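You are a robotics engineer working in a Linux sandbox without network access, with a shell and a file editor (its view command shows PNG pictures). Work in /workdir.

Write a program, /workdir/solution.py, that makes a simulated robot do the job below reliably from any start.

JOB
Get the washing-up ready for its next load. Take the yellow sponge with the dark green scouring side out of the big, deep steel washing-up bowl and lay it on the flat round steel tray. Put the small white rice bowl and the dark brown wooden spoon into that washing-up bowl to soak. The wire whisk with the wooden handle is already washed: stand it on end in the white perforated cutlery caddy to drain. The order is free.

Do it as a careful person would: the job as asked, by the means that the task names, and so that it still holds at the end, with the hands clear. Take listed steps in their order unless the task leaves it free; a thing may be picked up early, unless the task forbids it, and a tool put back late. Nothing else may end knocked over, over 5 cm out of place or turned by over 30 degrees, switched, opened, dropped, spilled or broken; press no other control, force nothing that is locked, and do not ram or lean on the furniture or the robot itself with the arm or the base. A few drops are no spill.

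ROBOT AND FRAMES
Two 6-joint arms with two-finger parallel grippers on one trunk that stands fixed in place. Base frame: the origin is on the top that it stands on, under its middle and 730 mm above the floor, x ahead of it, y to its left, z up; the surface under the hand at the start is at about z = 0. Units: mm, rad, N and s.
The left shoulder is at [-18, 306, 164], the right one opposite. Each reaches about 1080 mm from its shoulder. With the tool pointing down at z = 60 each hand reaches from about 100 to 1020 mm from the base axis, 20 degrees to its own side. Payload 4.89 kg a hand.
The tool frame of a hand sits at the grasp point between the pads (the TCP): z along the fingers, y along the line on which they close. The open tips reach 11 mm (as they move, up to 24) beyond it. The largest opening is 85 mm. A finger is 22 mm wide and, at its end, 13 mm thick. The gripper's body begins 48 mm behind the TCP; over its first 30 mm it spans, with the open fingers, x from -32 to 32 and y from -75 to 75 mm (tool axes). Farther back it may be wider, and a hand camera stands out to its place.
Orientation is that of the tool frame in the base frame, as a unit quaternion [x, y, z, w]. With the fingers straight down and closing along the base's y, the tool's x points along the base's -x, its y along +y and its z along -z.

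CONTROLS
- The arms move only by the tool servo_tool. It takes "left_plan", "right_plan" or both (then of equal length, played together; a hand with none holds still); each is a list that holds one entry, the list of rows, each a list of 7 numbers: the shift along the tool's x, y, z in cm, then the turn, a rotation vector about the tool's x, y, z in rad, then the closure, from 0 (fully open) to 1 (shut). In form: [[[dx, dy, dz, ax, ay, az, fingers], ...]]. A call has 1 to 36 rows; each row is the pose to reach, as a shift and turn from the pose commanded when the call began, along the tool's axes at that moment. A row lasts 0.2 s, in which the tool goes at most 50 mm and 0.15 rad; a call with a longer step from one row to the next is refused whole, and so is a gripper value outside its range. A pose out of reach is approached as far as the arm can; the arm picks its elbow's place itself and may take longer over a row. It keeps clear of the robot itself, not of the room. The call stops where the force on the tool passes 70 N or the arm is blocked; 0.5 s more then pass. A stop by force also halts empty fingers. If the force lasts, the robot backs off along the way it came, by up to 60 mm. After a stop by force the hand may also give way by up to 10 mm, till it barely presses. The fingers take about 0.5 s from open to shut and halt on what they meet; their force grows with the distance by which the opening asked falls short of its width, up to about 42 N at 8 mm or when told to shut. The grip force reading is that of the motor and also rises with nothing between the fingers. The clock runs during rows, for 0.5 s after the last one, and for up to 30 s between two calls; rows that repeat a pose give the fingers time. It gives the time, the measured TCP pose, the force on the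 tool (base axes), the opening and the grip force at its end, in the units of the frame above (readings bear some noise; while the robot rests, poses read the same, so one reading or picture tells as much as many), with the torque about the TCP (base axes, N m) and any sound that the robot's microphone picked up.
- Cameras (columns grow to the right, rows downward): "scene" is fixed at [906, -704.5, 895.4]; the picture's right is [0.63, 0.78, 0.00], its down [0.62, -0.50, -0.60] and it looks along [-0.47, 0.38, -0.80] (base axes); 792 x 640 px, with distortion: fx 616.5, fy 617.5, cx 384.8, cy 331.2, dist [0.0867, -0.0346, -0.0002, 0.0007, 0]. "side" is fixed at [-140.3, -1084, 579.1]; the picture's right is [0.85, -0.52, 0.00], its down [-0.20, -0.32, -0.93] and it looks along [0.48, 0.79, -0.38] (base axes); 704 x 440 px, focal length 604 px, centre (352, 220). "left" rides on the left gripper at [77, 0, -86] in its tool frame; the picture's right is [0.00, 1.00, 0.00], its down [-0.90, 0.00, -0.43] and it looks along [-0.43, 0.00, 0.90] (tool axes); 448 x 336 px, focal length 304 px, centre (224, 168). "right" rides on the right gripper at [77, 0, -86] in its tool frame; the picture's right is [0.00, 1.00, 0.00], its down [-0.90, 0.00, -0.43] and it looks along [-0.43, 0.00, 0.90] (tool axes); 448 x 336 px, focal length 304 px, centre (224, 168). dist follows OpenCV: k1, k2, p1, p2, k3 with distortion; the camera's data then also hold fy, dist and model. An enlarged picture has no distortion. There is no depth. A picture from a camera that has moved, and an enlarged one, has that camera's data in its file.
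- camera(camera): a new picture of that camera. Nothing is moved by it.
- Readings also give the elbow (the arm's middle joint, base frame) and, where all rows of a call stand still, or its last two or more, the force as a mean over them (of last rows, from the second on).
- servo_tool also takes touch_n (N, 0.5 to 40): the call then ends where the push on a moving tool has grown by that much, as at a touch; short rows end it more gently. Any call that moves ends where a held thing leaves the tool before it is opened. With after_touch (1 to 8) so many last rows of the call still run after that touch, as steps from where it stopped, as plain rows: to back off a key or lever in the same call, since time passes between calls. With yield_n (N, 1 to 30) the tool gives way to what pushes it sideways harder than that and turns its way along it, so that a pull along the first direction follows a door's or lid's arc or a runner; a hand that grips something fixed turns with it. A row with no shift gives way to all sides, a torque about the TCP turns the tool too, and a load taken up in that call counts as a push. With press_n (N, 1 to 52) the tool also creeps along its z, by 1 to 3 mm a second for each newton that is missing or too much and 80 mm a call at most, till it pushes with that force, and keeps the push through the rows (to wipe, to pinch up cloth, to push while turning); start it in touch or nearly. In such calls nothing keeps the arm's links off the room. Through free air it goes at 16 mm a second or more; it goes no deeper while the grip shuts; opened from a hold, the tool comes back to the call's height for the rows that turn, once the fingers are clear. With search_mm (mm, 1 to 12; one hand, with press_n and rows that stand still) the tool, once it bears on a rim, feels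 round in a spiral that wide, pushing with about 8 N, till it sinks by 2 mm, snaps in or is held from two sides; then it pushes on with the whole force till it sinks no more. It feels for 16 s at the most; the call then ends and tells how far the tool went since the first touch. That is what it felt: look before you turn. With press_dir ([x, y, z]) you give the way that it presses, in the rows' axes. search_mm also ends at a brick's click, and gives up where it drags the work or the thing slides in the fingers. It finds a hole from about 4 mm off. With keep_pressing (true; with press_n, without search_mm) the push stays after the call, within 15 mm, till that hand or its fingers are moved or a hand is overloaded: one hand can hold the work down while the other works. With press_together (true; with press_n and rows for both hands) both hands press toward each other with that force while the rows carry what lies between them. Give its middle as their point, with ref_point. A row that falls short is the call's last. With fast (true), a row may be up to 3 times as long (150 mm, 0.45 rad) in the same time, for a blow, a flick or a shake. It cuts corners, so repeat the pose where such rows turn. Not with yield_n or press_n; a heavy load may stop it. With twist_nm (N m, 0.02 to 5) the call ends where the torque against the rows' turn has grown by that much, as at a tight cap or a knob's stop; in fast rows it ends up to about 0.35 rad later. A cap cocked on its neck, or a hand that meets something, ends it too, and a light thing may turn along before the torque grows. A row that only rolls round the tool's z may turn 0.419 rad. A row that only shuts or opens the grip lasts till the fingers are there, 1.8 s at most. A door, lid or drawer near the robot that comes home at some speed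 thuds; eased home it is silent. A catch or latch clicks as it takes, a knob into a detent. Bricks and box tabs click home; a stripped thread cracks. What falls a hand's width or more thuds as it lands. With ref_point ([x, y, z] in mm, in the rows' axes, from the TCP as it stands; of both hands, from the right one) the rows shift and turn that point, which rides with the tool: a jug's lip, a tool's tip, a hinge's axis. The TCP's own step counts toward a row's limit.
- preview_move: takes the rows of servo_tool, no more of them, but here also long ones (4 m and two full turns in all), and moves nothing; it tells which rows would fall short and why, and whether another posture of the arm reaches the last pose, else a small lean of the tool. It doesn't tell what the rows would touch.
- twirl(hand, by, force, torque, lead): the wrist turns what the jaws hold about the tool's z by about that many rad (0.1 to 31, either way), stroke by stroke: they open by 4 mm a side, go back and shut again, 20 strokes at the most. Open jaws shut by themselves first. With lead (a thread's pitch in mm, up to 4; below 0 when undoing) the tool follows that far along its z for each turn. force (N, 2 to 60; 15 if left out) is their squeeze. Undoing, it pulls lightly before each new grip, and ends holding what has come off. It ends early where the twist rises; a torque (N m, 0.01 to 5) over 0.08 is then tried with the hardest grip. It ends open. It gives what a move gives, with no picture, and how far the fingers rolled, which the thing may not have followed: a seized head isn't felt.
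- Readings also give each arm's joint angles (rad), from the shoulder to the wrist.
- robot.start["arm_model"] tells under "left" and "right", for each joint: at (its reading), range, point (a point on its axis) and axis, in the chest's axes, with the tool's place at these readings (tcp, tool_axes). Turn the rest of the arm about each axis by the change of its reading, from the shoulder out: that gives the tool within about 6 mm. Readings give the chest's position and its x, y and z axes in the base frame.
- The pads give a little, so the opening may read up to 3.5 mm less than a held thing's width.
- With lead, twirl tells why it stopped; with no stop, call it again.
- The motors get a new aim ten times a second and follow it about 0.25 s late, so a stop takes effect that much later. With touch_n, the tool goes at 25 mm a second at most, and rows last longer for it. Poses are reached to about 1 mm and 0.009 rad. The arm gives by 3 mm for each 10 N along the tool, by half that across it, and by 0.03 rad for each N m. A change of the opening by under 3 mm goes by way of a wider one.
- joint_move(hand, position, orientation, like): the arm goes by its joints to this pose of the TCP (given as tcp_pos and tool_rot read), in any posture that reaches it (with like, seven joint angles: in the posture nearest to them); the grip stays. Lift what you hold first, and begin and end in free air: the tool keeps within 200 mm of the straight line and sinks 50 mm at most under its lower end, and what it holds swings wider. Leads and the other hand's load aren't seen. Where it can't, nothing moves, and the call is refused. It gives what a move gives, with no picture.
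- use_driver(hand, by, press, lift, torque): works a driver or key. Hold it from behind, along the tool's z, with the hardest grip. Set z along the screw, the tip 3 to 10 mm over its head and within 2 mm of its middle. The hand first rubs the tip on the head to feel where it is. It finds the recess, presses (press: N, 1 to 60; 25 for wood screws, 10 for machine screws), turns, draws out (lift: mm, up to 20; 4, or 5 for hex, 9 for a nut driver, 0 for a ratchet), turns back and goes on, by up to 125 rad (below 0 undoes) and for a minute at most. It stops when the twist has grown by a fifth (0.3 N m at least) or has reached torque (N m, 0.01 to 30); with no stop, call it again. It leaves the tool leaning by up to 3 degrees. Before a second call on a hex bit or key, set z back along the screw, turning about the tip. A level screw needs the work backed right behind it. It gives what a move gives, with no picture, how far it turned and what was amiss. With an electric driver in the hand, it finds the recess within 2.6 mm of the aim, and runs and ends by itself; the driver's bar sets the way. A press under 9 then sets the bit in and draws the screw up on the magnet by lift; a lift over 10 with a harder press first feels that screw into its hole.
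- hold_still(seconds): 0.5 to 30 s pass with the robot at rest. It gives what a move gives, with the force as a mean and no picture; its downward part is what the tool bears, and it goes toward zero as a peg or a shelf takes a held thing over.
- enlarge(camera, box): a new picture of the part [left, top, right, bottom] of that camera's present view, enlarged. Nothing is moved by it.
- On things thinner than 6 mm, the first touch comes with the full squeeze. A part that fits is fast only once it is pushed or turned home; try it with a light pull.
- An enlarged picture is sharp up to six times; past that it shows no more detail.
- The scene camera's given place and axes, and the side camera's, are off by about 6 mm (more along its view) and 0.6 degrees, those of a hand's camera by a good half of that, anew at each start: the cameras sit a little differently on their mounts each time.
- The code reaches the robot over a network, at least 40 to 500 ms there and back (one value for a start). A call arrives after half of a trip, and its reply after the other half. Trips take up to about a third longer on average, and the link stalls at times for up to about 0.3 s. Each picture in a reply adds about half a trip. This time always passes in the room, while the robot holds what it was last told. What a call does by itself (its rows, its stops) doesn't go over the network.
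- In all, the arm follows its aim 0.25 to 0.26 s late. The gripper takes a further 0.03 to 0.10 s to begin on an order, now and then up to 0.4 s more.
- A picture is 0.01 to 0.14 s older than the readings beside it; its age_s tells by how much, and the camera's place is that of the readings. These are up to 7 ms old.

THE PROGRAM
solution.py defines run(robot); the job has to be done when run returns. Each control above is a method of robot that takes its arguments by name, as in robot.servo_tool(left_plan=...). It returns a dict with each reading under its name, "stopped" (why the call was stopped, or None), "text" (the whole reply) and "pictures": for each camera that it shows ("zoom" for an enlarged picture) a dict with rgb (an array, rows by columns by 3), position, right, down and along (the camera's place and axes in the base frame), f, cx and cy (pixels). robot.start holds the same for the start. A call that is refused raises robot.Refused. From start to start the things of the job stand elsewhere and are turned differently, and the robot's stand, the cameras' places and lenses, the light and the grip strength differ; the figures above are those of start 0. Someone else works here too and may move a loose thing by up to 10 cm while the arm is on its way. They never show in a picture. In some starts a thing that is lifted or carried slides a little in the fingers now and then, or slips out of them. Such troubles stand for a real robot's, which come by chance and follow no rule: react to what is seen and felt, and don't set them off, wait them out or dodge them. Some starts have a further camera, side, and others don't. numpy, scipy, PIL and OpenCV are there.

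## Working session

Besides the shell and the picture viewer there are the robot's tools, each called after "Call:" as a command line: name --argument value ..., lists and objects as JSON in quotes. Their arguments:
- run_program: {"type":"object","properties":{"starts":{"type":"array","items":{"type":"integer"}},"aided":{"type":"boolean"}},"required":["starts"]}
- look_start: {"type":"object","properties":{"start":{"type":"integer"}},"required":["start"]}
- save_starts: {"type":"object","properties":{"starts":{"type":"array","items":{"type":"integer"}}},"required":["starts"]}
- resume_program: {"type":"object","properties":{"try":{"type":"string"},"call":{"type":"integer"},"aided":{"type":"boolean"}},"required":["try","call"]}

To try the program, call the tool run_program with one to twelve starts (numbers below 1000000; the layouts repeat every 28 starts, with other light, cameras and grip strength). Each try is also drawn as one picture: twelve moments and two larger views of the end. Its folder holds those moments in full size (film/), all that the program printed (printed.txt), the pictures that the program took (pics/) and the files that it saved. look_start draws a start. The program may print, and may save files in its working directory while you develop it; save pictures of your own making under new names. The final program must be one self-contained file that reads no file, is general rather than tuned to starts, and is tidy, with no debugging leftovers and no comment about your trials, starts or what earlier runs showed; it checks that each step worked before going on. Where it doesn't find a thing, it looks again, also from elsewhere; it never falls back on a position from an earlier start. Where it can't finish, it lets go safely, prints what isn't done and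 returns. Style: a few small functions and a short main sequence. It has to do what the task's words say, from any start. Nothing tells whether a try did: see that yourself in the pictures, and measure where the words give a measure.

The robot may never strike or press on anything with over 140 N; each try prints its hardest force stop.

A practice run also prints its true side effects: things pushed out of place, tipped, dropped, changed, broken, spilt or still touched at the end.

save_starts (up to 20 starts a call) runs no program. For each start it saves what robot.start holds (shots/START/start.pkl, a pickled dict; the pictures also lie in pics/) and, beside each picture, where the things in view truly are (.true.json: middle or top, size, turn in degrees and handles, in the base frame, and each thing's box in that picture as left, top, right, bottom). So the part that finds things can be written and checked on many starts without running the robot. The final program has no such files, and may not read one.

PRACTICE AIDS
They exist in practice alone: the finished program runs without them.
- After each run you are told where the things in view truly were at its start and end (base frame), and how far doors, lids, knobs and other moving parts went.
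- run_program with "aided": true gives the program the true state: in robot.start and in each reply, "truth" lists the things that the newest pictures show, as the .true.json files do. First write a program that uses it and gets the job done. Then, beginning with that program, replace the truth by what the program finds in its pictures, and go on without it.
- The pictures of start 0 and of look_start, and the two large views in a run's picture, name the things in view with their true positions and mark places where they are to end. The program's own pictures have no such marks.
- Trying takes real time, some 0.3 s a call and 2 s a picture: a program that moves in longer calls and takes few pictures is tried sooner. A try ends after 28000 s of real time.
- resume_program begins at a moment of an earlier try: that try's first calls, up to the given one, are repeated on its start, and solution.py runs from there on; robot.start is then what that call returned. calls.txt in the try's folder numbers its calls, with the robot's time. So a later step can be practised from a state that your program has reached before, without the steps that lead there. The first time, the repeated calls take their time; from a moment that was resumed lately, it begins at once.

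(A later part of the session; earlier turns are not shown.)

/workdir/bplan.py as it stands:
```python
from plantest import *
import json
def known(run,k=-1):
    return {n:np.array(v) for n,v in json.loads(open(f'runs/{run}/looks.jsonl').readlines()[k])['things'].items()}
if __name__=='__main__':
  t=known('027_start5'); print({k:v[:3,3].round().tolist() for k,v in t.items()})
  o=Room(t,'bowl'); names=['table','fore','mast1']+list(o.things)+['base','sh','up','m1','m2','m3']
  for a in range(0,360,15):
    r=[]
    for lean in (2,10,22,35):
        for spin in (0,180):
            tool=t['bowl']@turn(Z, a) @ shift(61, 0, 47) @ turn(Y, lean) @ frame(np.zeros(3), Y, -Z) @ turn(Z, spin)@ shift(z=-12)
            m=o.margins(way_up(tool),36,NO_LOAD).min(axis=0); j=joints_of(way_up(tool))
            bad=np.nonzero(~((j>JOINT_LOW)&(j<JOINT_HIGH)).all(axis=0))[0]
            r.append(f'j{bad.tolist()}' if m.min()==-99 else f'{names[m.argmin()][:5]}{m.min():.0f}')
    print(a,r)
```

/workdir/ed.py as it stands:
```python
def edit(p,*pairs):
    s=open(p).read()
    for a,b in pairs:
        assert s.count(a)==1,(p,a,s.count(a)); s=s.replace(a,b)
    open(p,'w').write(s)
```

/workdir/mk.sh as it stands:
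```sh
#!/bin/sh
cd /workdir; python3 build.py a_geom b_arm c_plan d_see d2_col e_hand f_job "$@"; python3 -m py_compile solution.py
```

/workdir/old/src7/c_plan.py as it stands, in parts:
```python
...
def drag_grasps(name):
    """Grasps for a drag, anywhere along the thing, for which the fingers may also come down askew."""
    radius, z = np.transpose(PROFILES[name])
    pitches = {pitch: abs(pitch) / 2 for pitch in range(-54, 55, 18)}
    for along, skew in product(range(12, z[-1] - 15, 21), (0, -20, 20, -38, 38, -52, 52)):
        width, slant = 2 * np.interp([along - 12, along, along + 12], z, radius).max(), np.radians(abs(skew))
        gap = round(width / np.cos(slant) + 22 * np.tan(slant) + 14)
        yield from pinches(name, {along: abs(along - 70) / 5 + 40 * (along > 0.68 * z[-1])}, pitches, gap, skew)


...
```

```bash
cd /workdir; cat src/c_plan.py
```

```text
# ---------------------------------------------------------------- how to take a thing and where to put it

FLOOR = 3.0
CARRY_HEIGHT = 170.0
HALF_THICKNESS = {'spoon': 3.0, 'whisk': 8.5}

# The tool's pose in the axes of the held thing, the opening to come with, what speaks against it, the opening to
# close to, and how the closing fingers move the thing.
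Grasp = namedtuple('Grasp', 'pose gap cost squeeze twist', defaults=(0, np.eye(4)))
# What speaks against it, the grasp, and the tool's pose at which to let go.
Plan = namedtuple('Plan', 'cost grasp end')
NO_PLAN = Plan(np.inf, None, None)


def cheapest(plans):
    return min(plans, key=lambda plan: plan.cost)


def tool_for(grasp, pose):
    """Where the tool has to be to close on a thing that lies at this pose."""
    return pose @ grasp.twist @ grasp.pose


def pinches(name, places, pitches, gap, skew=0):
    """Grasps across a lying spoon or whisk, with the fingertips just above what it lies on.
    The places along it and the pitches of the hand each come with their cost."""
    for along, pitch, spin in product(places, pitches, (0, 180)):
        tool = shift(z=along) @ turn(Y, pitch) @ frame(np.zeros(3), Z, -X) @ turn(Z, spin) @ shift(z=6 - tip_reach(gap))
        tips = placed(tool, hand_balls(gap)[:12, :3])[:, 0].min() - 6.5
        yield Grasp(shift(x=1 - HALF_THICKNESS[name] - tips) @ tool, gap, places[along] + pitches[pitch] + abs(skew) / 2,
                    twist=shift(z=along) @ turn(X, skew) @ shift(z=-along))


def grasps_of(name, pose):
    """The whisk is best taken by the neck above its handle, since it stands straighter on the handle than on its wires."""
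    if name == 'spoon':
        return [*pinches(name, {115: 0, 95: 2, 135: 2, 75: 12, 55: 36, 35: 60},
                         {0: 0, -12: 6, 12: 6, -24: 16, 24: 16, -36: 32, 36: 32}, 28)]
    if name == 'whisk':
        return [*pinches(name, {96: 0}, {-45: 0, -38: 5, -52: 3}, 24),
                *pinches(name, {30: 150, 45: 155}, {35: 0, 45: 4, 25: 5, 15: 14, 0: 30}, 34)]
    if name == 'bowl':
        return [Grasp(turn(Z, angle) @ shift(61, 0, 47) @ turn(Y, lean) @ frame(np.zeros(3), Y, -Z) @ turn(Z, spin)
                      @ shift(z=-12), 36, abs(lean - 10))
                for angle, lean, spin in product(range(0, 360, 15), (10, 2, 22), (0, 180))]
    top, gap, squeeze, rolls = frame((0, 0, 39), X, -Z), 60, 12, [0]
    if lies_flat(pose):
        top, gap, squeeze, rolls = frame(np.zeros(3), X, -Y * np.sign(pose[2, 1])) @ shift(z=-6), 85, 55, [0, -8, 8, -16, 16]
    return [Grasp(shift(x=along) @ top @ turn(Z, spin) @ turn(X, roll) @ turn(Y, pitch) @ shift(y=roll / 3), gap,
                  abs(along) / 2 + abs(pitch) + abs(roll), squeeze)
            for along, pitch, roll, spin in product((0, -12, 12, -24, 24), (0, -15, 15), rolls, (0, 180))]


def resting_places(name, things):
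    """Places as (pose of the thing from which it is felt down, cost); the high ones are for a crowded basin."""
    vessel = shift(z=FLOOR) @ things[DESTINATION[name]]
    for yaw in range(0, 360, 15):
        there = vessel @ turn(Z, yaw)
        if name == 'spoon':
            spots = (28, 3, 0), (42, 3, 12), (14, 3, 30), (62, 80, 200)
            for (aside, height, cost), side, pitch in product(spots, (-1, 1), (0, -12, 12, -24)):
                yield (there @ shift(0, side * aside, height + 95 * abs(np.sin(np.radians(pitch)))) @ turn(Y, -pitch)
                       @ frame((-100, 0, 0), Z, X), cost + abs(pitch))
        elif name == 'bowl':
            for (aside, height, cost), spin in product(((34, 0, 0), (24, 0, 10), (34, 16, 90)), range(0, 360, 20)):
                yield there @ shift(aside, 0, height) @ turn(Z, spin), cost
        elif name == 'whisk':
            yield from ((there @ end, 0) for end in (shift(x=-7), shift(z=178) @ turn(X, 180)))
        elif lies_flat(things[name]):
            yield there @ shift(z=14) @ turn(X, 90 * np.sign(things[name][2, 1])), 0
        else:
            yield there @ shift(y=-35) @ turn(X, -50) @ shift(y=-16, z=36), 0


def withdrawn(name, tool):
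    """Where the open hand goes before it rises. It turns upright to let a leaning sponge slide off the finger."""
    if name == 'sponge' and abs(tool[2, 1]) > 0.5:
        side = np.sign(tool[2, 1])
        return tool @ shift(0, -12 * side, -8) @ turn(X, 30 * side)
    return tool @ shift(z=-45) if name == 'whisk' else tool


def raised(tool, load=NO_LOAD):
    """The pose above this one (or above each of many) at which the hand and its load pass over everything."""
    high = tool.copy()
    high[..., 2, 3] += np.maximum(CARRY_HEIGHT - lowest(tool, load), 20)
    return high


def way_up(tool, load=NO_LOAD):
    return np.linspace(tool, raised(tool, load), 10)


def load_of(name, grasp):
    balls = balls_of(name)
    return np.column_stack([placed(np.linalg.inv(grasp.pose), balls[:, :3]), balls[:, 3]])


def repeats(tools, tried):
    """The cost of doing again what has failed before."""
    return sum(30 * (length(((tools - tool) @ shift(z=-100))[..., :3, 3]) < 16) for tool in tried)


def lift_cost(room, name, pose, grasp):
    """The cost of lifting a thing that lies partly under another's rim or would come close to the arm."""
    balls, load = balls_of(name), load_of(name, grasp)
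    snags = np.any(room.clearance(placed(pose, balls[:, :3]) + np.arange(15, 150, 4)[:, None, None] * Z) < balls[:, 3] - 1)
    return 90 * snags + room.cost([raised(pose @ grasp.pose, load)], grasp.gap, load)


def clear_grasps(room, pose, grasps, tried):
    """The grasps for which there is room, with all their costs, the cheapest first."""
    tools = [tool_for(grasp, pose) for grasp in grasps]
    costs = [grasp.cost + room.cost(way_up(tool), grasp.gap) + repeats(tool, tried) for grasp, tool in zip(grasps, tools)]
    return [grasps[k]._replace(cost=costs[k]) for k in np.argsort(costs) if costs[k] < np.inf]


def best_place(name, things, grasp, tried):
    """The cheapest way to put the thing down from this grasp, as (cost with that of the grasp, tool pose)."""
    poses, costs = map(np.array, zip(*resting_places(name, things)))
    room, tools, load, start = Room(things, name), poses @ grasp.pose, load_of(name, grasp), things[name] @ grasp.pose
    costs = costs + 3 * np.nan_to_num(np.abs(joints_of(tools) - joints_of(start))[:, 3:].sum(axis=1))
    costs += 0.04 * length((tools @ shift(z=-HAND))[:, :2, 3] - room.middle) + repeats(tools, tried)
    few = np.argsort(costs + room.cost([tools], grasp.gap, load))[:16]
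    leaving = way_up(np.array([withdrawn(name, tool) for tool in tools[few]]))
    costs = costs[few] + room.cost(way_up(tools[few], load), grasp.gap, load) + room.cost(leaving, grasp.gap) / 2
    return grasp.cost + costs.min(), tools[few[np.argmin(costs)]]


def plan_carry(name, things, tried):
    """The cheapest way to take the thing to where it belongs."""
    room, plans = Room(things, name), [NO_PLAN]
    for rank, grasp in enumerate(clear_grasps(room, things[name], grasps_of(name, things[name]), tried)[:30]):
        if rank >= 6 and cheapest(plans) is not NO_PLAN:
            break
        cost, place = best_place(name, things, grasp, tried)
        plans.append(Plan(cost + lift_cost(room, name, things[name], grasp), grasp, place))
    return cheapest(plans)


def awkwardness(room, name, pose, tried, limit=np.inf):
    """The cost of the best way to take a thing that lies at this pose, of those that have less than limit against them."""
    grasps = clear_grasps(room, pose, [grasp for grasp in grasps_of(name, pose) if grasp.cost < limit], tried)
    return min((grasp.cost + lift_cost(room, name, pose, grasp) for grasp in grasps[:3]), default=np.inf)


def drag_grasps(name):
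    """Grasps for a drag, anywhere along the thing, for which the fingers may also come down askew."""
    radius, z = np.transpose(PROFILES[name])
    pitches = {pitch: abs(pitch) / 2 for pitch in range(-54, 55, 18)}
    for along, skew in product([5, *range(14, z[-1] - 5, 19)], (0, -20, 20, -38, 38, -52, 52)):
        width, slant = 2 * np.interp([along - 12, along, along + 12], z, radius).max(), np.radians(abs(skew))
        gap = round(width / np.cos(slant) + 22 * np.tan(slant) + 12)
        yield from pinches(name, {along: abs(along - 70) / 5 + 60 * (along > 0.68 * z[-1])}, pitches, gap, skew)


def drag_goals(room, name, pose):
    """Poses to which a thing could be slid and turned, each with the cost of that and of taking it there.
    Where it cannot be taken yet, the more open place is the better."""
    points = balls_of(name)[:, :3]
    middle = placed(pose, points).mean(axis=0)
    moves = np.vstack([0 * X, circle(55, 12), circle(110, 12), circle(190, 2)]) @ pose[:3, 2::-1].T
    for move, angle in product(moves, (0, -40, 40, -80, 80)):
        goal = shift(*middle + move) @ turn(Z, angle) @ shift(*-middle) @ pose
        outside = room.clutter_height(placed(goal, points) + 0.5 * move).max()
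        crowding = 400 - 3 * room.clearance(placed(goal, points) + 50 * Z).mean()
        yield min(awkwardness(room, name, goal, [], 20), crowding) + length(move) / 6 + abs(angle) / 4 + 3 * outside, goal


def rakes(name, pose, grasp):
    """Ways to push the thing aside with the finger that comes down beside it for this grasp, without closing."""
    rake = Grasp(grasp.twist @ grasp.pose, grasp.gap, grasp.cost + 110, grasp.gap)
    up, across, along = placed(rake.pose, hand_balls(rake.gap)[:12, :3]).T
    beside = (up < up.min() + 4) & (along > 0) & (along < PROFILES[name][-1][1])
    return [Plan(rake.cost, rake, pose @ shift(y=-55 * side) @ rake.pose) for side in np.unique(np.sign(across[beside]))]


def plan_drag(name, things, tried):
    """The cheapest way to slide a spoon or whisk that is awkward to take to where it is easy.
    Where there is no room for it to swing in line with the closing fingers, the open fingers rake it aside."""
    room, pose, best = Room(things, name), things[name], NO_PLAN
    grasps = clear_grasps(room, pose, [*drag_grasps(name)], tried)
    grips = [grasp for grasp in grasps if room.clearance(placed(pose @ grasp.twist, balls_of(name)[:, :3])).min() > 5]
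    plans = [Plan(grasp.cost + rest, grasp, goal @ grasp.pose)
             for (rest, goal), grasp in product(drag_goals(room, name, pose), grips[:20])]
    plans += [plan for grasp in grasps for plan in rakes(name, pose, grasp)]
    for cost, grasp, end in sorted(plans, key=lambda plan: plan.cost):
        if cost < best.cost:
            cost += room.cost(straight(tool_for(grasp, pose), end, 12), grasp.gap, load_of(name, grasp))
            best = cheapest([best, Plan(cost + room.cost(way_up(end), grasp.gap), grasp, end)])
    return best
```

```bash
cd /workdir; cat src/e_hand.py src/f_job.py
```

```text
# ---------------------------------------------------------------- moving the hand

class Hand:
    """One arm, with its latest readings."""

    def __init__(self, robot, side):
        self.robot, self.side, self.state, self.opening = robot, side, robot.start, 85

    def read(self, name):
        return self.state[f'{self.side}_{name}']

    @property
    def pose(self):
        pose = shift(*self.read('tcp_pos'))
        pose[:3, :3] = Rotation.from_quat(self.read('tool_rot')).as_matrix()
        return pose

    def holds_something(self):
        return self.read('finger_gap') > 1.2 and self.read('gripper_force') > 3

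    def play(self, steps, **stops):
        """One call: poses in the tool's own axes. Returns why it stopped early, or None."""
        steps = np.asarray(steps)
        rows = np.column_stack([steps[:, :3, 3] / 10, Rotation.from_matrix(steps[:, :3, :3]).as_rotvec(),
                                np.full(len(steps), 1 - self.opening / 85)])
        try:
            self.state = self.robot.servo_tool(**{f'{self.side}_plan': [rows.tolist()]}, **stops)
        except self.robot.Refused as refusal:
            raise Retry(f'a move was refused: {refusal}') from refusal
        return self.state['stopped']

    def follow(self, poses):
        """Go through the poses in free air."""
        for part in np.array_split(poses, len(poses) // 34 + 1):
            stopped = self.play(np.linalg.inv(self.pose) @ np.concatenate([part, part[-1:]]))
            if stopped or length(self.pose[:3, 3] - part[-1, :3, 3]) > 12:
                raise Retry(stopped or 'the arm did not arrive')

    def go(self, goal, step=20.0):
        self.follow(straight(self.pose, goal, step))

    def feel(self, goal, force=4, step=5.0):
        """Go gently toward the goal. Returns whether something stopped the hand on the way."""
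        poses = straight(self.pose, goal, step)
        return any(self.play(np.linalg.inv(self.pose) @ part, touch_n=force)
                   for part in np.array_split(poses, len(poses) // 36 + 1))

    def set_opening(self, opening):
        self.opening = opening
        self.play([np.eye(4)] * 3)


# ---------------------------------------------------------------- looking round

LEFT_OUT_OF_THE_WAY = frame((330, 560, 480), -X, -Z)
# Points of the table to look at, and from how far, that together show all that the right arm can work on.
LOOKOUTS = [(600, -450, 600), (440, -620, 560), (290, -380, 540), (90, -170, 500), (320, -110, 520), (470, 100, 580),
            (620, -130, 560)]
VIEW_DISTANCE = {'basin': 450, 'tray': 410, 'caddy': 370, 'bowl': 360, 'sponge': 320, 'spoon': 320, 'whisk': 330}


def viewpoint(things, start, target, distance, name):
    """A tool pose from which the camera looks down at the target past the arm, and at the named thing past the rest."""
    room = Room(things)
    points = placed(things[name], balls_of(name)[:, :3]) if name in HALF_THICKNESS else np.array([target])
    options = list(product(range(0, 360, 20), (0, -12, 12, -25, 25)))
    eyes = np.array([shift(*target) @ turn(Z, yaw) @ turn(X, 180 + tilt) @ shift(z=-distance) for yaw, tilt in options])
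    tools, depths = eyes @ np.linalg.inv(CAMERA), np.linspace(60, distance + target[2] - 215, 5)
    cone = np.column_stack([placed(CAMERA, np.outer(depths, Z)), depths / depths[-1] * 55])
    costs = room.cost([tools], 85) + np.minimum(room.cost([tools], 85, cone), 80) + np.abs(options)[:, 1]
    costs += 150 * Room(things, name).hides(points, eyes[:, None, :3, 3]).mean(axis=1)
    costs += 3 * np.nan_to_num(np.abs(joints_of(tools) - joints_of(start)).sum(axis=1))
    if costs.min() == np.inf:
        raise Retry('no place to look from')
    return tools[np.argmin(costs)]


class Observer:
    """Keeps track of where the things are, with the right hand's camera."""

    def __init__(self, robot, hand):
        self.robot, self.hand = robot, hand
        self.things, self.done, self.area = {}, set(), None
        self.mount_votes = mount_scores(robot.start['pictures']['right'])

    def snap(self):
        picture = self.robot.camera(camera='right')['pictures']['right']
        if self.hand.opening == 85:
            self.mount_votes += mount_scores(picture)
        return picture

    def snap_of(self, target, distance, name=None):
        goal, self.hand.opening = viewpoint(self.things, self.hand.pose, target, distance, name), 85
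        self.hand.follow(Room(self.things).route(self.hand.pose, goal, 85))
        return self.snap()

    def view_of(self, picture):
        return View(picture, MOUNT_ERRORS[self.mount_votes.argmax()], self.hand.read('finger_gap'))

    def recognise(self, views, names):
        """Note where these things show, and return which do. What lies far from the job's area is not part of it."""
        found = {}
        for name in names:
            sightings = [(pose, sureness) for pose, sureness in (find(view, name, self.things) for view in views)
                         if sureness >= 1 and not (self.area and self.area.clutter_height(centre_of(name, pose)) > 135)]
            if sightings:
                found[name] = self.things[name] = surest(sightings)[0]
        return found

    def survey(self):
        pictures = []
        for x, y, distance in LOOKOUTS:
            with suppress(Retry):
                pictures.append(self.snap_of((x, y, 0), distance))
        views = [self.view_of(picture) for picture in pictures]
        self.recognise(views, [*RIMS, 'cup'])
        self.area = Room(self.things) if len(self.things) > 4 else None
        self.recognise(views, WAYS_TO_LIE)

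    def lookouts_for(self, name, spacing=200):
        """Where it should be and where it belongs, the former from the sides, then all the rest, nearest first."""
        known = [other for other in (name, DESTINATION.get(name)) if other in self.things]
        spots = [(centre_of(other, self.things[other]), VIEW_DISTANCE[name], other) for other in known]
        spots += [(centre + aside, *rest) for centre, *rest in spots[:1] for aside in circle(60, 3)]
        grid = np.array(list(product(range(-100, 800, spacing), range(-750, 150, spacing), [0.0])))
        grid[:, :2] += np.random.uniform(0, spacing, 2)
        grid = grid[self.area.clutter_height(grid) < 135] if self.area else grid
        nearest_first = sorted(grid, key=lambda point: length(point - spots[0][0]) if spots else 0)
        return spots + [(point, 450, None) for point in nearest_first]

    def locate(self, name):
        """Look at a thing afresh, and for it if it is not where it should be."""
        names = [other for other in VIEW_DISTANCE if other not in self.done]
        for lookout in self.lookouts_for(name):
            with suppress(Retry):
                if name in self.recognise([self.view_of(self.snap_of(*lookout))], names):
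                    return
        raise NotFound(f'the {name} is nowhere to be seen')

    def confirm(self, name):
        """From where the hand is, check that the thing lies as it did; from a steep view, note more exactly how."""
        view, before = self.view_of(self.snap()), self.things[name]
        points = coloured_part(name)[:, :3] if name in WAYS_TO_LIE else circle(66, 40, 60)
        pose, sureness = find(view, name, self.things)
        if sureness < 1:
            hidden = Room(self.things, name).hides(placed(before, points), view.eye).any()
            moved = not hidden and view.share_shown(before, np.vstack([points - 9 * Y, points + 9 * Y])) > 0.3
        else:
            if name == 'sponge' and lies_flat(pose) and dot(pose[:3, 0], before[:3, 0]) < 0:
                pose = pose @ turn(Y, 180)
            moved = length(placed(pose - before, points)).max() > 15
            if moved or unit(view.eye - centre_of(name, pose))[2] > 0.6:
                self.things[name] = pose
        if moved:
            raise Retry(f'the {name} has moved')

    def check_off(self, name):
        """Look whether a thing is where it belongs."""
        self.locate(name)
        pose, vessel = self.things[name], self.things[DESTINATION[name]]
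        spread = length((placed(pose, balls_of(name)[:, :3]) - vessel[:3, 3])[:, :2]).max()
        if {'whisk': stands(pose), 'sponge': spread < 110 and lies_flat(pose)}.get(name, spread < 150):
            self.done.add(name)
        return name in self.done


# ---------------------------------------------------------------- the steps of the job

# The cost of a grasp from which it is worth sliding the thing to a better place first.
AWKWARD = 45


class Worker:
    """Moves the things with the right hand."""

    def __init__(self, hand, observer):
        self.hand, self.observer, self.things = hand, observer, observer.things
        self.held, self.grasp, self.taken_at, self.tried = None, None, None, []

    def rise(self):
        self.hand.go(raised(self.hand.pose, load_of(self.held, self.grasp) if self.held else NO_LOAD))

    def hover_over(self, tool):
        load = load_of(self.held, self.grasp) if self.held else NO_LOAD
        self.hand.follow(Room(self.things, self.held).route(self.hand.pose, raised(tool, load), self.grasp.gap, load))

    def lower_to(self, tool):
        if self.hand.feel(tool):
            raise Retry('something stopped the hand on its way down')

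    def reach_round(self, name, grasp):
        """Bring the open fingers down on both sides of a thing; beside a thin one they feel for the table."""
        self.grasp, self.hand.opening = grasp, grasp.gap
        tool = tool_for(grasp, self.things[name])
        self.tried.append(tool)
        self.hover_over(tool)
        self.lower_to(shift(z=55) @ tool)
        self.observer.confirm(name)
        tool = tool_for(grasp, self.things[name])
        self.lower_to(shift(z=9) @ tool)
        self.hand.feel(shift(z=-6 if name in HALF_THICKNESS else 0) @ tool, 3, 1.2)
        if name in HALF_THICKNESS:
            self.hand.go(shift(z=0.6 + tip_reach(grasp.squeeze) - tip_reach(grasp.gap)) @ self.hand.pose)

    def grip(self, name):
        self.hand.set_opening(self.grasp.squeeze)
        if not self.hand.holds_something():
            raise Retry(f'the fingers missed the {name}')

    def take(self, name, grasp):
        self.reach_round(name, grasp)
        self.grip(name)
        if name in HALF_THICKNESS:
            self.observer.confirm(name)
        self.held, self.taken_at = name, self.hand.pose
        self.rise()

    def set_down(self, tool):
        """Lower the held thing till it bears on something."""
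        if not self.hand.feel(shift(z=12) @ tool):
            self.hand.feel(shift(z=-90 if self.held == 'spoon' else -14) @ tool, 2, 1.5)

    def put(self, place):
        self.hover_over(place)
        self.tried.append(place)
        self.lower_to(shift(z=35) @ place)
        self.set_down(place)
        self.let_go()

    def let_go(self):
        name, self.held = self.held, None
        pose = self.hand.pose @ np.linalg.inv(self.grasp.pose)
        fallen_flat = frame((*pose[:2, 3], 2 * FLOOR), Z, pose[:3, 2] * (1, 1, 0))
        self.things[name] = {'spoon': fallen_flat, 'whisk': self.things[DESTINATION[name]]}.get(name, pose)
        self.hand.set_opening(max(self.grasp.gap, 75 * (name == 'sponge')))
        self.hand.go(withdrawn(name, self.hand.pose), 10)
        self.rise()

    def drag(self, name, grasp, end):
        self.reach_round(name, grasp)
        if grasp.squeeze < grasp.gap:
            self.grip(name)
            self.hand.feel(shift(z=2) @ self.hand.pose)
        self.hand.feel(shift(z=(self.hand.pose - end)[2, 3]) @ end, 6)
        self.things[name] = shift(z=(end - self.hand.pose)[2, 3]) @ self.hand.pose @ np.linalg.inv(grasp.pose)
        self.recover()

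    def put_back(self):
        """Take what the hand still holds back to where it was; note where it was let go or lost."""
        self.hand.set_opening(self.grasp.squeeze)
        if self.hand.holds_something():
            with suppress(Retry):
                self.rise()
                self.hover_over(self.taken_at)
        if self.hand.holds_something():
            self.set_down(shift(z=(self.taken_at - self.hand.pose)[2, 3]) @ self.hand.pose)
        self.things[self.held] = shift(*(self.hand.pose - self.taken_at)[:2, 3]) @ self.things[self.held]
        self.held = None

    def recover(self):
        """Empty the hand, open it and lift it clear."""
        if self.held:
            self.put_back()
        if self.grasp and self.hand.opening < self.grasp.gap:
            self.hand.set_opening(self.grasp.gap)
        self.rise()

    def advance(self, name, attempt):
        """One go at a thing: carry it to its place, or first slide it clear if it is awkward to take."""
        self.observer.locate(DESTINATION[name])
        if self.observer.check_off(name):
            return
        cost = awkwardness(Room(self.things, name), name, self.things[name], self.tried)
        if name in HALF_THICKNESS and cost > AWKWARD + 4 * attempt ** 2:
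            plan = plan_drag(name, self.things, self.tried)
            if plan.cost < cost:
                return self.drag(name, plan.grasp, plan.end)
        plan = plan_carry(name, self.things, self.tried)
        if plan is NO_PLAN:
            raise Retry(f'there is no room to move the {name}')
        self.take(name, plan.grasp)
        self.put(plan.end)
        self.observer.check_off(name)


def run(robot):
    hand, attempts = Hand(robot, 'right'), Counter()
    observer = Observer(robot, hand)
    worker = Worker(hand, observer)
    with suppress(Retry):
        Hand(robot, 'left').go(LEFT_OUT_OF_THE_WAY, 40)
    observer.survey()
    while todo := [name for name in DESTINATION if name not in observer.done and attempts[name] < 12]:
        name = min(todo, key=lambda name: attempts[name] // 4)
        try:
            worker.advance(name, attempts[name])
        except Retry as trouble:
            print(f'{name}: {trouble}')
            with suppress(Retry):
                worker.recover()
            attempts[name] += 3 * isinstance(trouble, NotFound)
        attempts[name] += 1
    with suppress(Retry):
        hand.go(shift(z=100) @ hand.pose)
    left_over = [name for name in DESTINATION if name not in observer.done]
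    print('Not done: ' + ', '.join(left_over) if left_over else 'All done.')
```

```bash
cd /workdir; cat src/d_see.py src/d2_col.py; cat src/shim_log.py; cat sm.sh why.sh ll.sh
```

```text
# ---------------------------------------------------------------- what the hand's camera shows

CAMERA = frame((77, 0, -86), Y, np.array([-0.43, 0, 0.902]))
MOUNT_ERRORS = np.array(list(product(range(-13, 14), repeat=3)))
CELL = 2.0
AREA = np.dstack(np.meshgrid(CELL * np.arange(576) - 200, CELL * np.arange(640) - 860))


class View:
    """A picture from the hand, with its colours taken relative to the table's and the robot itself left out."""

    def __init__(self, picture, mount_error, gap):
        given = frame(np.array(picture['position']), np.array(picture['right']), np.array(picture['along']))
        self.tool, self.axes, self.focal = given @ np.linalg.inv(CAMERA), given[:3, :3].T, picture['f']
        self.eye = given[:3, 3] + self.tool[:3, :3] @ mount_error
        self.middle = np.array([picture['cx'], picture['cy']]) - 0.5
        rgb = picture['rgb'].astype(np.float32)
        pixels = (np.dstack(np.indices(rgb.shape[:2])[::-1]) - self.middle) / self.focal
        self.rays = unit(np.dstack([pixels, np.ones(rgb.shape[:2])]) @ self.axes)
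        self.open = np.ones(rgb.shape[:2], bool)
        for *centre, radius in robot_balls(self.tool, gap) - (*self.eye, 0):
            if length(centre) > radius + 20:
                self.open &= self.rays @ centre < np.sqrt(dot(centre, centre) - radius ** 2)
        self.inner = cv2.erode(self.open.astype(np.uint8), np.ones((5, 5)), borderValue=0) > 0
        grey = self.open & (np.ptp(rgb, axis=2) < 0.2 * rgb[..., 1])
        self.rgb = rgb / (np.median(rgb[grey], axis=0) if grey.any() else np.float32(150))
        self.light = np.log(self.rgb.mean(axis=2) + 0.2)

    def project(self, points):
        """Pixels, and how many pixels a millimetre spans there."""
        local = (points - self.eye) @ self.axes.T
        scale = self.focal / np.maximum(local[..., 2], 1)
        return self.middle + local[..., :2] * scale[..., None], scale

    def outside(self, pixels, centres, radii):
        """How far, in mm, each pixel lies outside the outline of some balls."""
        spots, scale = self.project(centres)
        return ((length(pixels[:, None] - spots) + 0.5) / scale - radii).min(axis=1)

    def on_level(self, rays, height):
        return self.eye + rays * (height - self.eye[2]) / np.minimum(rays[..., 2:], -0.05)

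    def from_above(self, image, height):
        """An image of this view as a map of the area at this height."""
        lens = np.array([[self.focal, 0, self.middle[0]], [0, self.focal, self.middle[1]], Z])
        grid = np.column_stack([CELL * X, CELL * Y, np.r_[AREA[0, 0], height] - self.eye])
        return cv2.warpPerspective(image.astype(np.float32), lens @ self.axes @ grid, AREA.shape[1::-1],
                                   flags=cv2.INTER_LINEAR | cv2.WARP_INVERSE_MAP)

    def sample(self, image, points):
        pixels = self.project(points)[0].astype(np.float32).reshape(-1, points.shape[-2], 2)
        return cv2.remap(np.asarray(image, np.float32), pixels, None, cv2.INTER_LINEAR).reshape(points.shape[:-1])

    def share_shown(self, pose, points):
        return self.sample(self.inner, placed(pose, points)).mean()


def robot_balls(tool, gap):
    """Balls (base frame) that cover what the camera can see of the robot."""
    fingers = [(x, s * (gap / 2 + 5 + 0.3 * back), tip_reach(gap) - 4 - back, 9 + 0.2 * back)
               for s, x, back in product((-1, 1), (-7, 0, 7), range(0, 60, 6))]
    hand = np.vstack([fingers, hand_balls(gap)[12:29] + (0, 0, 0, 6)])
    side, elbow = (part[0] for part in skeleton(joints_of(tool[None]))[:2])
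    body = [(*point, radius) for a, b, radius in MAST + own_links(side, elbow) if np.isfinite(b).all()
            for point in np.linspace(a, b, int(2 * length(b - a) / radius) + 2)]
    return np.vstack([np.column_stack([placed(tool, hand[:, :3]), hand[:, 3]]), body])


def mount_scores(picture):
    """How well each offset of the camera from its given place fits the edges of the fully open pads."""
    view = View(picture, np.zeros(3), 85)
    edges = [((9, 42.5, 11), (-9, 42.5, 11), -Y), ((-11, 42.5, 8), (-11, 42.5, -22), -Y),
             ((11, 44, 11), (11, 48, 11), Z), ((11, 44, 8), (11, 44, -22), Y)]
    sides = [np.vstack([(np.linspace(a, b, 8) + step * across) * (1, finger, 1)
                        for (a, b, across), finger in product(edges, (-1, 1))]) for step in (0.7, -0.7)]
    image = np.log(cv2.GaussianBlur(view.rgb.mean(axis=2), (0, 0), 0.8) + 0.1)
    bright, dark = (view.sample(image, placed(view.tool, points - MOUNT_ERRORS[:, None])) for points in sides)
    return np.tanh(2 * (bright - dark)).sum(axis=1)


# ---------------------------------------------------------------- finding the vessels by their rims

# For each height, the radii of the edges there, below 0 where it gets darker outward; and the match that counts.
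RIMS = {'basin': {137: (146, 154, -160, 164)}, 'tray': {40: (-132, 140, -147), 4: (-51, 56, -93)},
        'caddy': {106: (3, -11)}, 'bowl': {60: (63.5, -68)}, 'jug': {144: (59,), 3: (-38, 42)}}
MATCH_NEEDED = {'basin': 0.4, 'tray': 0.35, 'caddy': 0.5, 'bowl': 0.36, 'jug': 0.5}


def slopes(image):
    """The slope at each pixel as a complex number, with all clear edges counting the same."""
    slope = cv2.Sobel(image, cv2.CV_32F, 1, 0) + np.complex64(1j) * cv2.Sobel(image, cv2.CV_32F, 0, 1)
    return slope / np.hypot(np.abs(slope), np.float32(0.15))


@cache
def rim_spectrum(name, height, yaw):
    cells = np.fft.ifftshift(AREA - AREA[len(AREA) // 2, AREA.shape[1] // 2], axes=(0, 1))
    radius = radius_round(cells @ turn(Z, yaw)[:2, :2], CORES.get(name, 0)).astype(np.float32)
    weight = sum(np.sign(edge) * np.exp(-((radius - abs(edge)) / 1.6) ** 2) for edge in RIMS[name][height])
    return fft2((slopes(radius) * weight / np.abs(weight).sum()).astype(np.complex64)).conj()


def find_vessel(view, name, known):
    """Its pose and how sure that is, from 1 up. A part of the rim will do where the vessel was known to stand."""
    yaws, spectra = range(0, 90, 6) if name in CORES else [0], 0
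    for height in RIMS[name]:
        blur = max(0.3 * CELL * view.focal / max(view.eye[2] - height, 60), 0.4)
        level = view.from_above(cv2.GaussianBlur(view.light, (0, 0), blur), height)
        plain = view.from_above(view.open & (np.ptp(view.rgb, axis=2) < 0.3), height)
        edges = fft2(slopes(level) * (cv2.blur(plain, (3, 3)) > 0.99))
        spectra += edges * np.array([rim_spectrum(name, height, yaw) for yaw in yaws])
    matches = ifft2(spectra).real / len(RIMS[name])
    turned, row, column = np.unravel_index(matches.argmax(), matches.shape)
    pose, sureness = shift(*AREA[row, column]) @ turn(Z, yaws[turned]), matches.max() / MATCH_NEEDED[name]
    if known is not None and length((pose - known)[:3, 3]) < 12:
        sureness *= 2.5 if name == 'bowl' else 1.5
    return pose, sureness


# ---------------------------------------------------------------- finding the other things by their colours

# How a thing can lie: its middle's height, its top's, its roll, and the least and most length and width it shows.
WAYS_TO_LIE = {'sponge': [(41, 77, 0, (100, 150), (22, 90)), (17, 34, -90, (95, 150), (55, 100))],
               'spoon': [(3, 4, 0, (110, 260), (18, 50))], 'whisk': [(8.5, 9, 0, (64, 125), (11, 32))]}
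MISFIT_ALLOWED = {'sponge': 0.9, 'spoon': 0.7, 'whisk': 0.7}
NEAR = {'sponge': 10, 'spoon': 35, 'whisk': 35}


@cache
def coloured_part(name):
    """Balls (x, y, z, radius) that outline the part of a thing that is told by its colour."""
    if name == 'sponge':
        grid = np.array(list(product(*(np.linspace(-1, 1, count) for count in (21, 4, 13)))))
        angle, radius, z = (grid[(np.abs(grid) == 1).sum(axis=1) > 1] * (0.428, 11, 33.5) + 132 * Y).T
        return np.column_stack([radius * np.sin(angle), radius * np.cos(angle) - 132, z, np.full(len(z), 3)])
    z, radius = {'spoon': ((5, 130, 154, 165, 176, 190), (5.7, 3.5, 4, 12, 15.5, 11)),
                 'whisk': ((6, 20, 60, 81), (7.5, 8.5, 8.5, 6))}[name]
    return np.array([(0, 0, h, np.interp(h, z, radius)) for h in np.arange(z[0], z[-1] + 1, 3)])


def colour_masks(view, name):
    """Where the picture has the colour of a thing, from faintly (as under water) to clearly."""
    light = np.log(cv2.GaussianBlur(view.rgb, (0, 0), 0.6) + 0.1)
    red, yellow = light[..., 0] - light[..., 1], light[..., 1] - light[..., 2]
    if name == 'cup':
        tint, levels = yellow, [1.1]
    elif name == 'sponge':
        tint, levels = np.maximum(-red, yellow / 2) * ((red < 0.1) & (yellow > 0.03) & (yellow < 1.1)), [0.1, 0.15, 0.22]
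    else:
        tint = red * ((yellow > 0.53 * red) == (name == 'whisk'))
        levels = [0.02, 0.045] * (name == 'spoon') + [0.09, 0.16, 0.26]
    return [((tint > level) & view.open).astype(np.uint8) for level in levels]


class Patch:
    """The outline, or a part of it, of an area of a thing's colour in a view."""

    def __init__(self, view, mask, contour):
        self.view, self.mask, self.rays = view, mask, view.rays[contour[:, 1], contour[:, 0]]
        outline = contour[view.inner[contour[:, 1], contour[:, 0]]]
        self.outline, self.whole = outline[::len(outline) // 90 + 1], len(outline) == len(contour)

    @cached_property
    def away(self):
        return cv2.distanceTransform(self.view.open & (1 - self.mask), cv2.DIST_L2, 3)

    def rectangle(self, height):
        """The pose, the length and the width of a level rectangle round it."""
        middle, sizes, degrees = cv2.minAreaRect(self.view.on_level(self.rays, height)[:, :2].astype(np.float32))
        return shift(*middle) @ turn(Z, degrees + 90 * np.argmax(sizes)), max(sizes), min(sizes)

    def misfits(self, centres, radii):
        """How far its outline is from that of some balls, and how far each ball lies from the colour."""
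        scale = self.view.project(centres)[1]
        distances = self.view.outside(self.outline, centres, radii), self.view.sample(self.away, centres) / scale
        return np.concatenate(distances) / (1 + 1 / scale.mean())


def contours_in(mask):
    contours = cv2.findContours(mask, cv2.RETR_EXTERNAL, cv2.CHAIN_APPROX_NONE)[0]
    return [contour[:, 0] for contour in contours if cv2.contourArea(contour) > 120]


def patches_of(view, name):
    patches = (Patch(view, mask, contour) for mask in colour_masks(view, name) for contour in contours_in(mask))
    return [patch for patch in patches if len(patch.outline) > 20]


def patches_near(view, name, pose):
    """For each strength of the colour, all the outlines that run close to a thing at this pose."""
    balls = coloured_part(name)
    for mask in colour_masks(view, name):
        points = np.vstack([np.zeros((0, 2), int), *contours_in(mask)])
        patch = Patch(view, mask, points[view.outside(points, placed(pose, balls[:, :3]), balls[:, 3]) < NEAR[name]])
        if len(patch.outline) > 30:
            yield patch


def centre_of(name, pose):
    return placed(pose, coloured_part(name)[:, :3]).mean(axis=0) if name in WAYS_TO_LIE else pose[:3, 3]


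def fitted(name, pose, patch, leeway):
    """The pose near this one that fits the patch best, and how good the fit is, from 1 up.
    The leeway is for shifts (mm) and turns (degrees) along the base's axes."""
    balls, pivot = coloured_part(name), centre_of(name, pose)

    def moved(change):
        step = change * leeway
        return shift(*pivot + step[:3]) @ turn(step[3:], 1) @ shift(*-pivot) @ pose

    def misfits(change):
        return np.r_[patch.misfits(placed(moved(change), balls[:, :3]), balls[:, 3]), change]

    best = least_squares(misfits, np.zeros(6), lambda change: approx_fprime(change, misfits, 0.3 / np.array(leeway)),
                         loss='soft_l1', max_nfev=15, ftol=0.01)
    return moved(best.x), MISFIT_ALLOWED[name] * len(patch.outline) / (2 * best.cost + 1)


def lying_poses(name, patch):
    """Ways in which the thing could lie on a level surface to give the patch."""
    for height, top, roll, lengths, widths in WAYS_TO_LIE[name]:
        level, long, wide = patch.rectangle(top)
        if lengths[0] < long < lengths[1] and widths[0] < wide < widths[1]:
            lying = turn(X, roll) if name == 'sponge' else frame(-coloured_part(name)[:, 2].mean() * X, Z, X)
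            yield from (level @ turn(Z, flip) @ shift(z=height) @ lying for flip in (0, 180))


def wires_shown(view, whisk):
    """How much more of fine lines there is where the whisk's wires would be than beside them."""
    across, along = np.meshgrid(np.arange(-24, 25, 1.5), np.arange(90, 172, 2))
    points = placed(whisk, np.dstack([0 * along, across, along]))
    lines = np.tanh(np.abs(np.diff(view.sample(view.light, points), 2)) / 0.08)
    inside = (np.abs(across) <= np.interp(along, (104, 135), (3, 10)))[:, 1:-1]
    return (lines[inside].mean() - lines[~inside].mean()) * (view.sample(view.inner, points).mean() > 0.8)


def surest(sightings):
    return max(sightings, key=lambda sighting: sighting[1], default=(None, 0))


def sightings_anywhere(view, name):
    """Where the whole thing shows, each with how sure that is."""
    for patch in patches_of(view, name):
        for guess in lying_poses(name, patch):
            pose, sureness = fitted(name, guess, patch, (30, 30, 0.05, 0.05, 0.05, 20))
            wires = wires_shown(view, pose) / 0.07 if name == 'whisk' else 1
            if min(sureness, wires) >= 1 and view.share_shown(pose, coloured_part(name)[:, :3]) > 0.9:
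                yield pose, sureness * wires


def sightings_near(view, name, known):
    """The same where it was known to lie, for which a part of it and a looser fit will do."""
    for patch in patches_near(view, name, known):
        pose, sureness = fitted(name, known, patch, (2, 2, 0.05, 0.05, 0.05, 2))
        if length(placed(pose - known, coloured_part(name)[:, :3])).max() < 15:
            yield pose, 2 * sureness


def handle_shows_in(view, caddy):
    """Whether the view looks down into the caddy and the whisk's handle shows in its opening."""
    rim = ((view.on_level(view.rays, 107) - caddy[:3, 3]) @ caddy[:3, :3])[..., :2]
    handle = colour_masks(view, 'whisk')[0] & (radius_round(rim, CORES['caddy']) < 11)
    return unit(view.eye - caddy[:3, 3])[2] > 0.96 and handle.sum() * (view.eye[2] / view.focal) ** 2 > 100


def find(view, name, things):
    """Where the view shows a thing, and how sure that is; less than 1 does not count."""
    if name in RIMS:
        return find_vessel(view, name, things.get(name))
    if name == 'cup':
        boxes = (patch.rectangle(70) for patch in patches_of(view, name) if patch.whole)
        return surest([(pose, 2 * wide / long) for pose, long, wide in boxes if 55 < wide < long < 170])
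    if name == 'whisk' and 'caddy' in things and handle_shows_in(view, things['caddy']):
        return things['caddy'], np.inf
    pose, sureness = surest(sightings_anywhere(view, name))
    return surest(sightings_near(view, name, things[name])) if pose is None and name in things else (pose, sureness)


import json,time as _time
LOG=open('log.txt','w',buffering=1); RECORD=open('looks.jsonl','w',buffering=1)
def log(*a): print(*a,file=LOG)
_play=Hand.play
def _logged(self,steps,**k):
    r=_play(self,steps,**k); log('  ',self.state['time'],len(steps),k or '',self.read('tcp_pos'),'F',self.read('contact_force'),'gap',self.read('finger_gap'),self.read('gripper_force'),(r or '')[:90],[l for l in self.state['text'].split('\n') if 'sound' in l or 'heard' in l] or ''); return r
Hand.play=_logged
def brief(name,p): return f"{centre_of(name,p).round().astype(int).tolist()} yaw {np.degrees(np.arctan2(*p[1::-1,2 if name in HALF_THICKNESS else 0])):.0f}"
_find=find; PIC=[0]
def find(view,name,things):
    p,s=_find(view,name,things)
    if s>=1 or name in WANT: log(f'      see {name} {s:.1f}',brief(name,p) if p is not None else '')
    return p,s
WANT=set()
_snap=Observer.snap
def snap(self):
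    p=_snap(self); PIC[0]+=1; log(f'    PIC {PIC[0]}',np.round(p['position']),'mount',MOUNT_ERRORS[self.mount_votes.argmax()])
    print(json.dumps(dict(gap=self.hand.read('finger_gap'),mount=MOUNT_ERRORS[self.mount_votes.argmax()].tolist(),things={k:v.round(3).tolist() for k,v in self.things.items()})),file=RECORD)
    return p
Observer.snap=snap
def _wrap(cls,fn):
    f=getattr(cls,fn)
    def g(self,*a):
        log('==',fn,*[x for x in a if isinstance(x,(str,int))])
        if fn in('locate','confirm'): WANT.clear(); WANT.add(a[0])
        try: return f(self,*a)
        except Retry as e: log('!! RETRY in',fn,e); raise
    setattr(cls,fn,g)
for _f in ('locate','confirm'): _wrap(Observer,_f)
for _f in ('advance','take','put','drag','recover'): _wrap(Worker,_f)
def _plan(f):
    def g(name,things,tried):
        t=_time.process_time(); p=f(name,things,tried)
        log('  PLAN',f.__name__,name,f'{p.cost:.0f}',p.grasp and (p.grasp.pose[:3,3].round().tolist(),p.grasp.gap,'skew',round(np.degrees(np.arcsin(p.grasp.twist[2,1]))),round(float(p.grasp.cost)),'tilt',round(np.degrees(np.arccos(-(things[name]@p.grasp.pose)[2,2]))),p.end[:3,3].round().tolist()),f'{_time.process_time()-t:.1f}s'); return p
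    return g
plan_carry=_plan(plan_carry); plan_drag=_plan(plan_drag)
#!/bin/bash
# compact summary of runs: plans, retries, failed looks
for d in /workdir/runs/$1*; do echo "-- $(basename $d): pics $(grep -c 'PIC' $d/log.txt)"; ./ll.sh $d 400 | awk '/PLAN/{printf "%s:%s=%s ", substr($2,6),$3,$4} /^== locate/{n=$3;k=0} /PIC/{k++} /^== (advance|take|drag)/{ if(k>1 && n!="") printf "[%s looks %d] ",n,k; n=""} /RETRY in advance/{sub(/.*advance /,""); printf "!(%s) ",substr($0,1,45); n=""} /sound|heard/{printf "SOUND "} END{if(k>1&&n!="") printf "[%s looks %d] ",n,k; print ""}'; done
#!/bin/bash
# for each retry: the sightings before and after
for d in /workdir/runs/$1*; do ./ll.sh $d 200 | awk -v d=$(basename $d) '/^== advance/{n=$3} $1=="see" && $2==n {last2=last; last=$0; if(w){print "     after:",$0; w=0}} /gap/{g=$0} /RETRY in advance/{print d, $0; print "     before:",last2,"|",last; print "     ",g; w=1}' | cut -c1-170; done
#!/bin/bash
sed -e "s/; the commanded pose.*//" -e "s/the force on the tool changed by.*/TOUCH/" -e "s/ (right hand)//" -e "s/\.0\b//g" -e "s/'touch_n': //" -e "s/  */ /g" $1/log.txt | cut -c1-${2:-200}
```

```bash
cd /workdir; cp -r src old/src8; cat hard4.py; cat plantest.py | head -50; nproc
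```

```text
"""Multi-step outcome of the planner on the hard cases."""
from bplan import *
import pickle
H=[(k,x) for k,x in enumerate(pickle.load(open('hard2.pkl','rb'))) if x[2]>200]
def raked(name,pose,g,end):
    L=PROFILES[name][-1][1]; d=dot((end-pose@g.pose)[:3,3],pose[:3,1]); d-=14*np.sign(d)
    P=placed(g.pose,hand_balls(g.gap)[:12,:3]); P=P[P[:,1]*d<0]; along=np.clip(P[P[:,0].argmin(),2],5,L-5)
    e=along-L/2; e=e if abs(e)>3 else 3; pivot=L/2-(L*L/12)/e*1.2
    return pose@shift(z=pivot)@turn(X,-np.degrees(np.arctan(d/(along-pivot))))@shift(z=-pivot)
def one(a):
    k,((s,name,seed),t,c)=a; out=f'{k} {s} {name}:'; tried=[]; t=dict(t); t0=time.time()
    for attempt in range(4):
        cost=awkwardness(Room(t,name),name,t[name],tried)
        if cost<=45+4*attempt**2: break
        c2,g,end=plan_drag(name,t,tried); out+=f' [{cost:.0f} {"rake" if g and g.squeeze else "drag"} {c2:.0f}]'
        if not c2<cost: break
        try: Room(t).route(frame((300,-300,230),-X,-Z),raised(tool_for(g,t[name])),g.gap); Room(t).route(raised(end),frame((595,-400,340),-X,-Z),85)
        except Retry: out+='NOROUTE'
        tried.append(tool_for(g,t[name])); t[name]=raked(name,t[name],g,end) if g.squeeze else end@np.linalg.inv(g.pose)
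    cost,g,pl=plan_carry(name,t,[])
    return out+(' NONE' if g is None else f' c{cost:.0f} g{g.cost:.0f}')+f' {time.time()-t0:.0f}s'
if __name__=='__main__':
    from multiprocessing import Pool
    with Pool(2) as p:
        for l in p.imap(one,[h for h in H if len(sys.argv)<2 or str(h[0]) in sys.argv[1:]]): print(l,flush=True)
import sys,time,numpy as np
from dev import truth
exec(''.join(open(f'/workdir/src/{f}.py').read() for f in ('a_geom','b_arm','c_plan')))
def things_of(d):
    t={}
    def c(n): return np.array(d[n].get('centre',d[n].get('top')),float)
    t['basin']=shift(*(c('steel washing bowl_top')[:2]+[0,20]))
    t['tray']=shift(*c('round steel tray_top')[:2])
    if 'cutlery caddy_top' in d: t['caddy']=shift(*c('cutlery caddy_top')[:2])@turn(Z,d['cutlery caddy_top']['yaw'])
    else: t['caddy']=shift(*c('cutlery caddy')[:2])@turn(Z,d['cutlery caddy']['yaw'])@shift(-5)
    t['bowl']=shift(*c('rice bowl')[:2])
    for k,n,L,z in (('spoon','wooden eating spoon',200,3),('whisk','wire egg whisk',178,8.5)):
        a=np.radians(d[n]['yaw']);u=np.array([np.cos(a),np.sin(a),0])
        t[k]=frame(np.r_[c(n)[:2],z]-u*L/2,Z,u)
    t['sponge']=shift(*c('scouring sponge')[:2],41)
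    t['jug']=shift(*t['basin'][:3,3]+(-102,615,0))
    t["cup"]=shift(*t["basin"][:3,3]+(-195,-243,0))
    return t
def clutter_free(d,poses,gap,load):
    best=(999,'')
    b=np.vstack([load,hand_balls(gap)]); P=placed(poses,b[:,:3])
    for n,t in d.items():
        if any(k in n for k in('washing','tray','caddy','rice','spoon','whisk','scouring')) or 'centre' not in t or 'size' not in t: continue
        T=shift(*t['centre'])@turn(Z,t['yaw']); q=np.abs((P-T[:3,3])@T[:3,:3])-np.array(t['size'])/2
        if t['size'][2]<15: continue
        best=min(best,(int((length(np.maximum(q,0))-b[:,3]).min()),n))
    return best
def test(t,d=None):
    out=[]
    for name in DESTINATION:
        t0=time.time(); pre=''
        cost=awkwardness(Room(t,name),name,t[name],[])
        if name in HALF_THICKNESS and cost>45:
            c2,g2,end=plan_drag(name,t,[]); pre=f'[{cost:.0f} DRAG {c2:.0f}'
            if c2<cost:
                new=end@np.linalg.inv(g2.pose); pre+=f' sk{np.degrees(np.arcsin(g2.twist[2,1])):.0f} z{g2.pose[2,3]:.0f} {(end-tool_for(g2,t[name]))[:2,3].round()} a{np.degrees(np.arccos(min(1,new[:3,2]@t[name][:3,2]))):.0f}'; t[name]=new
            pre+='] '
        cost,g,pl=plan_carry(name,t,[])
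        if g is None: out.append(pre+f'NONE {name}'); continue
        o=Room(t,name); tool=t[name]@g.pose; load=load_of(name,g); gap=g.gap
        f=o.margins(way_up(tool),gap,NO_LOAD).min(); cl=''
        try:
            r=o.route(raised(tool,load),raised(pl,load),gap,load)
            if d:
                cl=clutter_free(d,np.concatenate([straight(tool,r[0],10),r,straight(r[-1],pl,10)]),gap,load); cl=cl if cl[0]<40 else ''
            r=len(r)
        except Retry: r='NOROUTE'
        out.append(pre+f"{name[:3]} c{cost:.0f} g{g.cost:.0f} t{np.degrees(np.arccos(-tool[2,2])):.0f} f{f:.0f}|f{o.margins(pl,gap,NO_LOAD).min():.0f} r{r} {time.time()-t0:.0f}s{cl}")
        t[name]=pl@np.linalg.inv(g.pose)
        if name=='sponge': t[name]=shift(*t['tray'][:2,3],19)@turn(X,-90)
2
```

```bash
cd /workdir; export OMP_NUM_THREADS=1 OPENBLAS_NUM_THREADS=1
python3 - <<'E'
from ed import edit
edit('src/c_plan.py',("product([5, *range(14, z[-1] - 5, 19)], (0,","product(range(12, z[-1] - 5, 19), (0,"),("22 * np.tan(slant) + 12)","22 * np.tan(slant) + 14)"))
E
./mk.sh shim_log; timeout 560 python3 hard4.py > /tmp/h4.txt; grep -c NONE /tmp/h4.txt; wc -l /tmp/h4.txt; cat /tmp/h4.txt | cut -c1-110
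```

```text
23
45 /tmp/h4.txt
1 4 spoon: [inf drag inf] NONE 14s
2 10 whisk: [inf drag inf] NONE 6s
3 12 whisk: [inf drag inf] NONE 5s
10 0 whisk: [inf rake 160] [150 drag 202] c166 g150 12s
14 17 spoon: [inf drag inf] NONE 14s
19 10 whisk: [inf drag 273] [150 drag 19] c51 g3 10s
23 17 spoon: [inf drag inf] NONE 14s
24 2 whisk: [inf drag 198] c45 g0 5s
27 10 whisk: [inf drag 209] [150 drag 30] c63 g15 10s
30 17 spoon: [inf rake 166] [122 drag 85] c131 g35 31s
31 0 whisk: [inf drag inf] NONE 5s
35 12 whisk: [inf drag inf] NONE 6s
39 21 spoon: [inf rake 161] c76 g24 19s
43 4 spoon: [inf rake 221] [56 drag 77] c131 g56 31s
52 18 whisk: [inf drag inf] NONE 6s
56 17 spoon: [inf rake 181] [160 drag 76] c71 g28 32s
61 6 whisk: [inf drag inf] NONE 5s
62 12 whisk: [inf drag 248] c64 g18 6s
63 13 spoon: [inf drag inf] NONE 17s
68 10 whisk: [inf drag inf] NONE 5s
69 13 spoon: [inf drag inf] NONE 18s
72 17 spoon: [inf drag inf] NONE 17s
74 23 whisk: [inf drag inf] NONE 6s
79 17 spoon: [inf rake 150] [98 drag 63] c61 g18 35s
86 10 whisk: [inf drag 234] [150 drag 40] c52 g4 10s
89 26 spoon: [inf drag 191] c72 g21 21s
90 0 whisk: [inf drag inf] NONE 5s
97 17 spoon: [inf drag 183] c48 g0 17s
100 11 spoon: [inf drag inf] NONE 21s
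113 22 whisk: [inf drag inf] NONE 5s
114 1 whisk: [inf rake 233] [241 drag 30] c36 g0 12s
116 4 spoon: [inf drag inf] NONE 16s
118 11 spoon: [inf drag inf] NONE 21s
119 12 whisk: [inf rake 257] [inf drag 106] c76 g12 13s
121 2 whisk: [inf drag 122] c44 g1 7s
125 2 whisk: [inf rake 250] [inf drag 105] c68 g3 13s
127 10 whisk: [inf drag inf] NONE 6s
128 12 whisk: [inf drag inf] NONE 6s
131 4 spoon: [inf rake 245] [63 drag 81] c137 g63 32s
135 17 spoon: [inf drag 178] c49 g1 20s
137 1 whisk: [inf drag inf] NONE 6s
140 10 whisk: [inf drag 251] [150 drag 40] c87 g28 13s
144 2 whisk: [inf rake 240] [246 drag 41] c43 g0 13s
145 33 whisk: [inf drag 103] c66 g5 6s
146 25 spoon: [inf drag inf] NONE 19s
```

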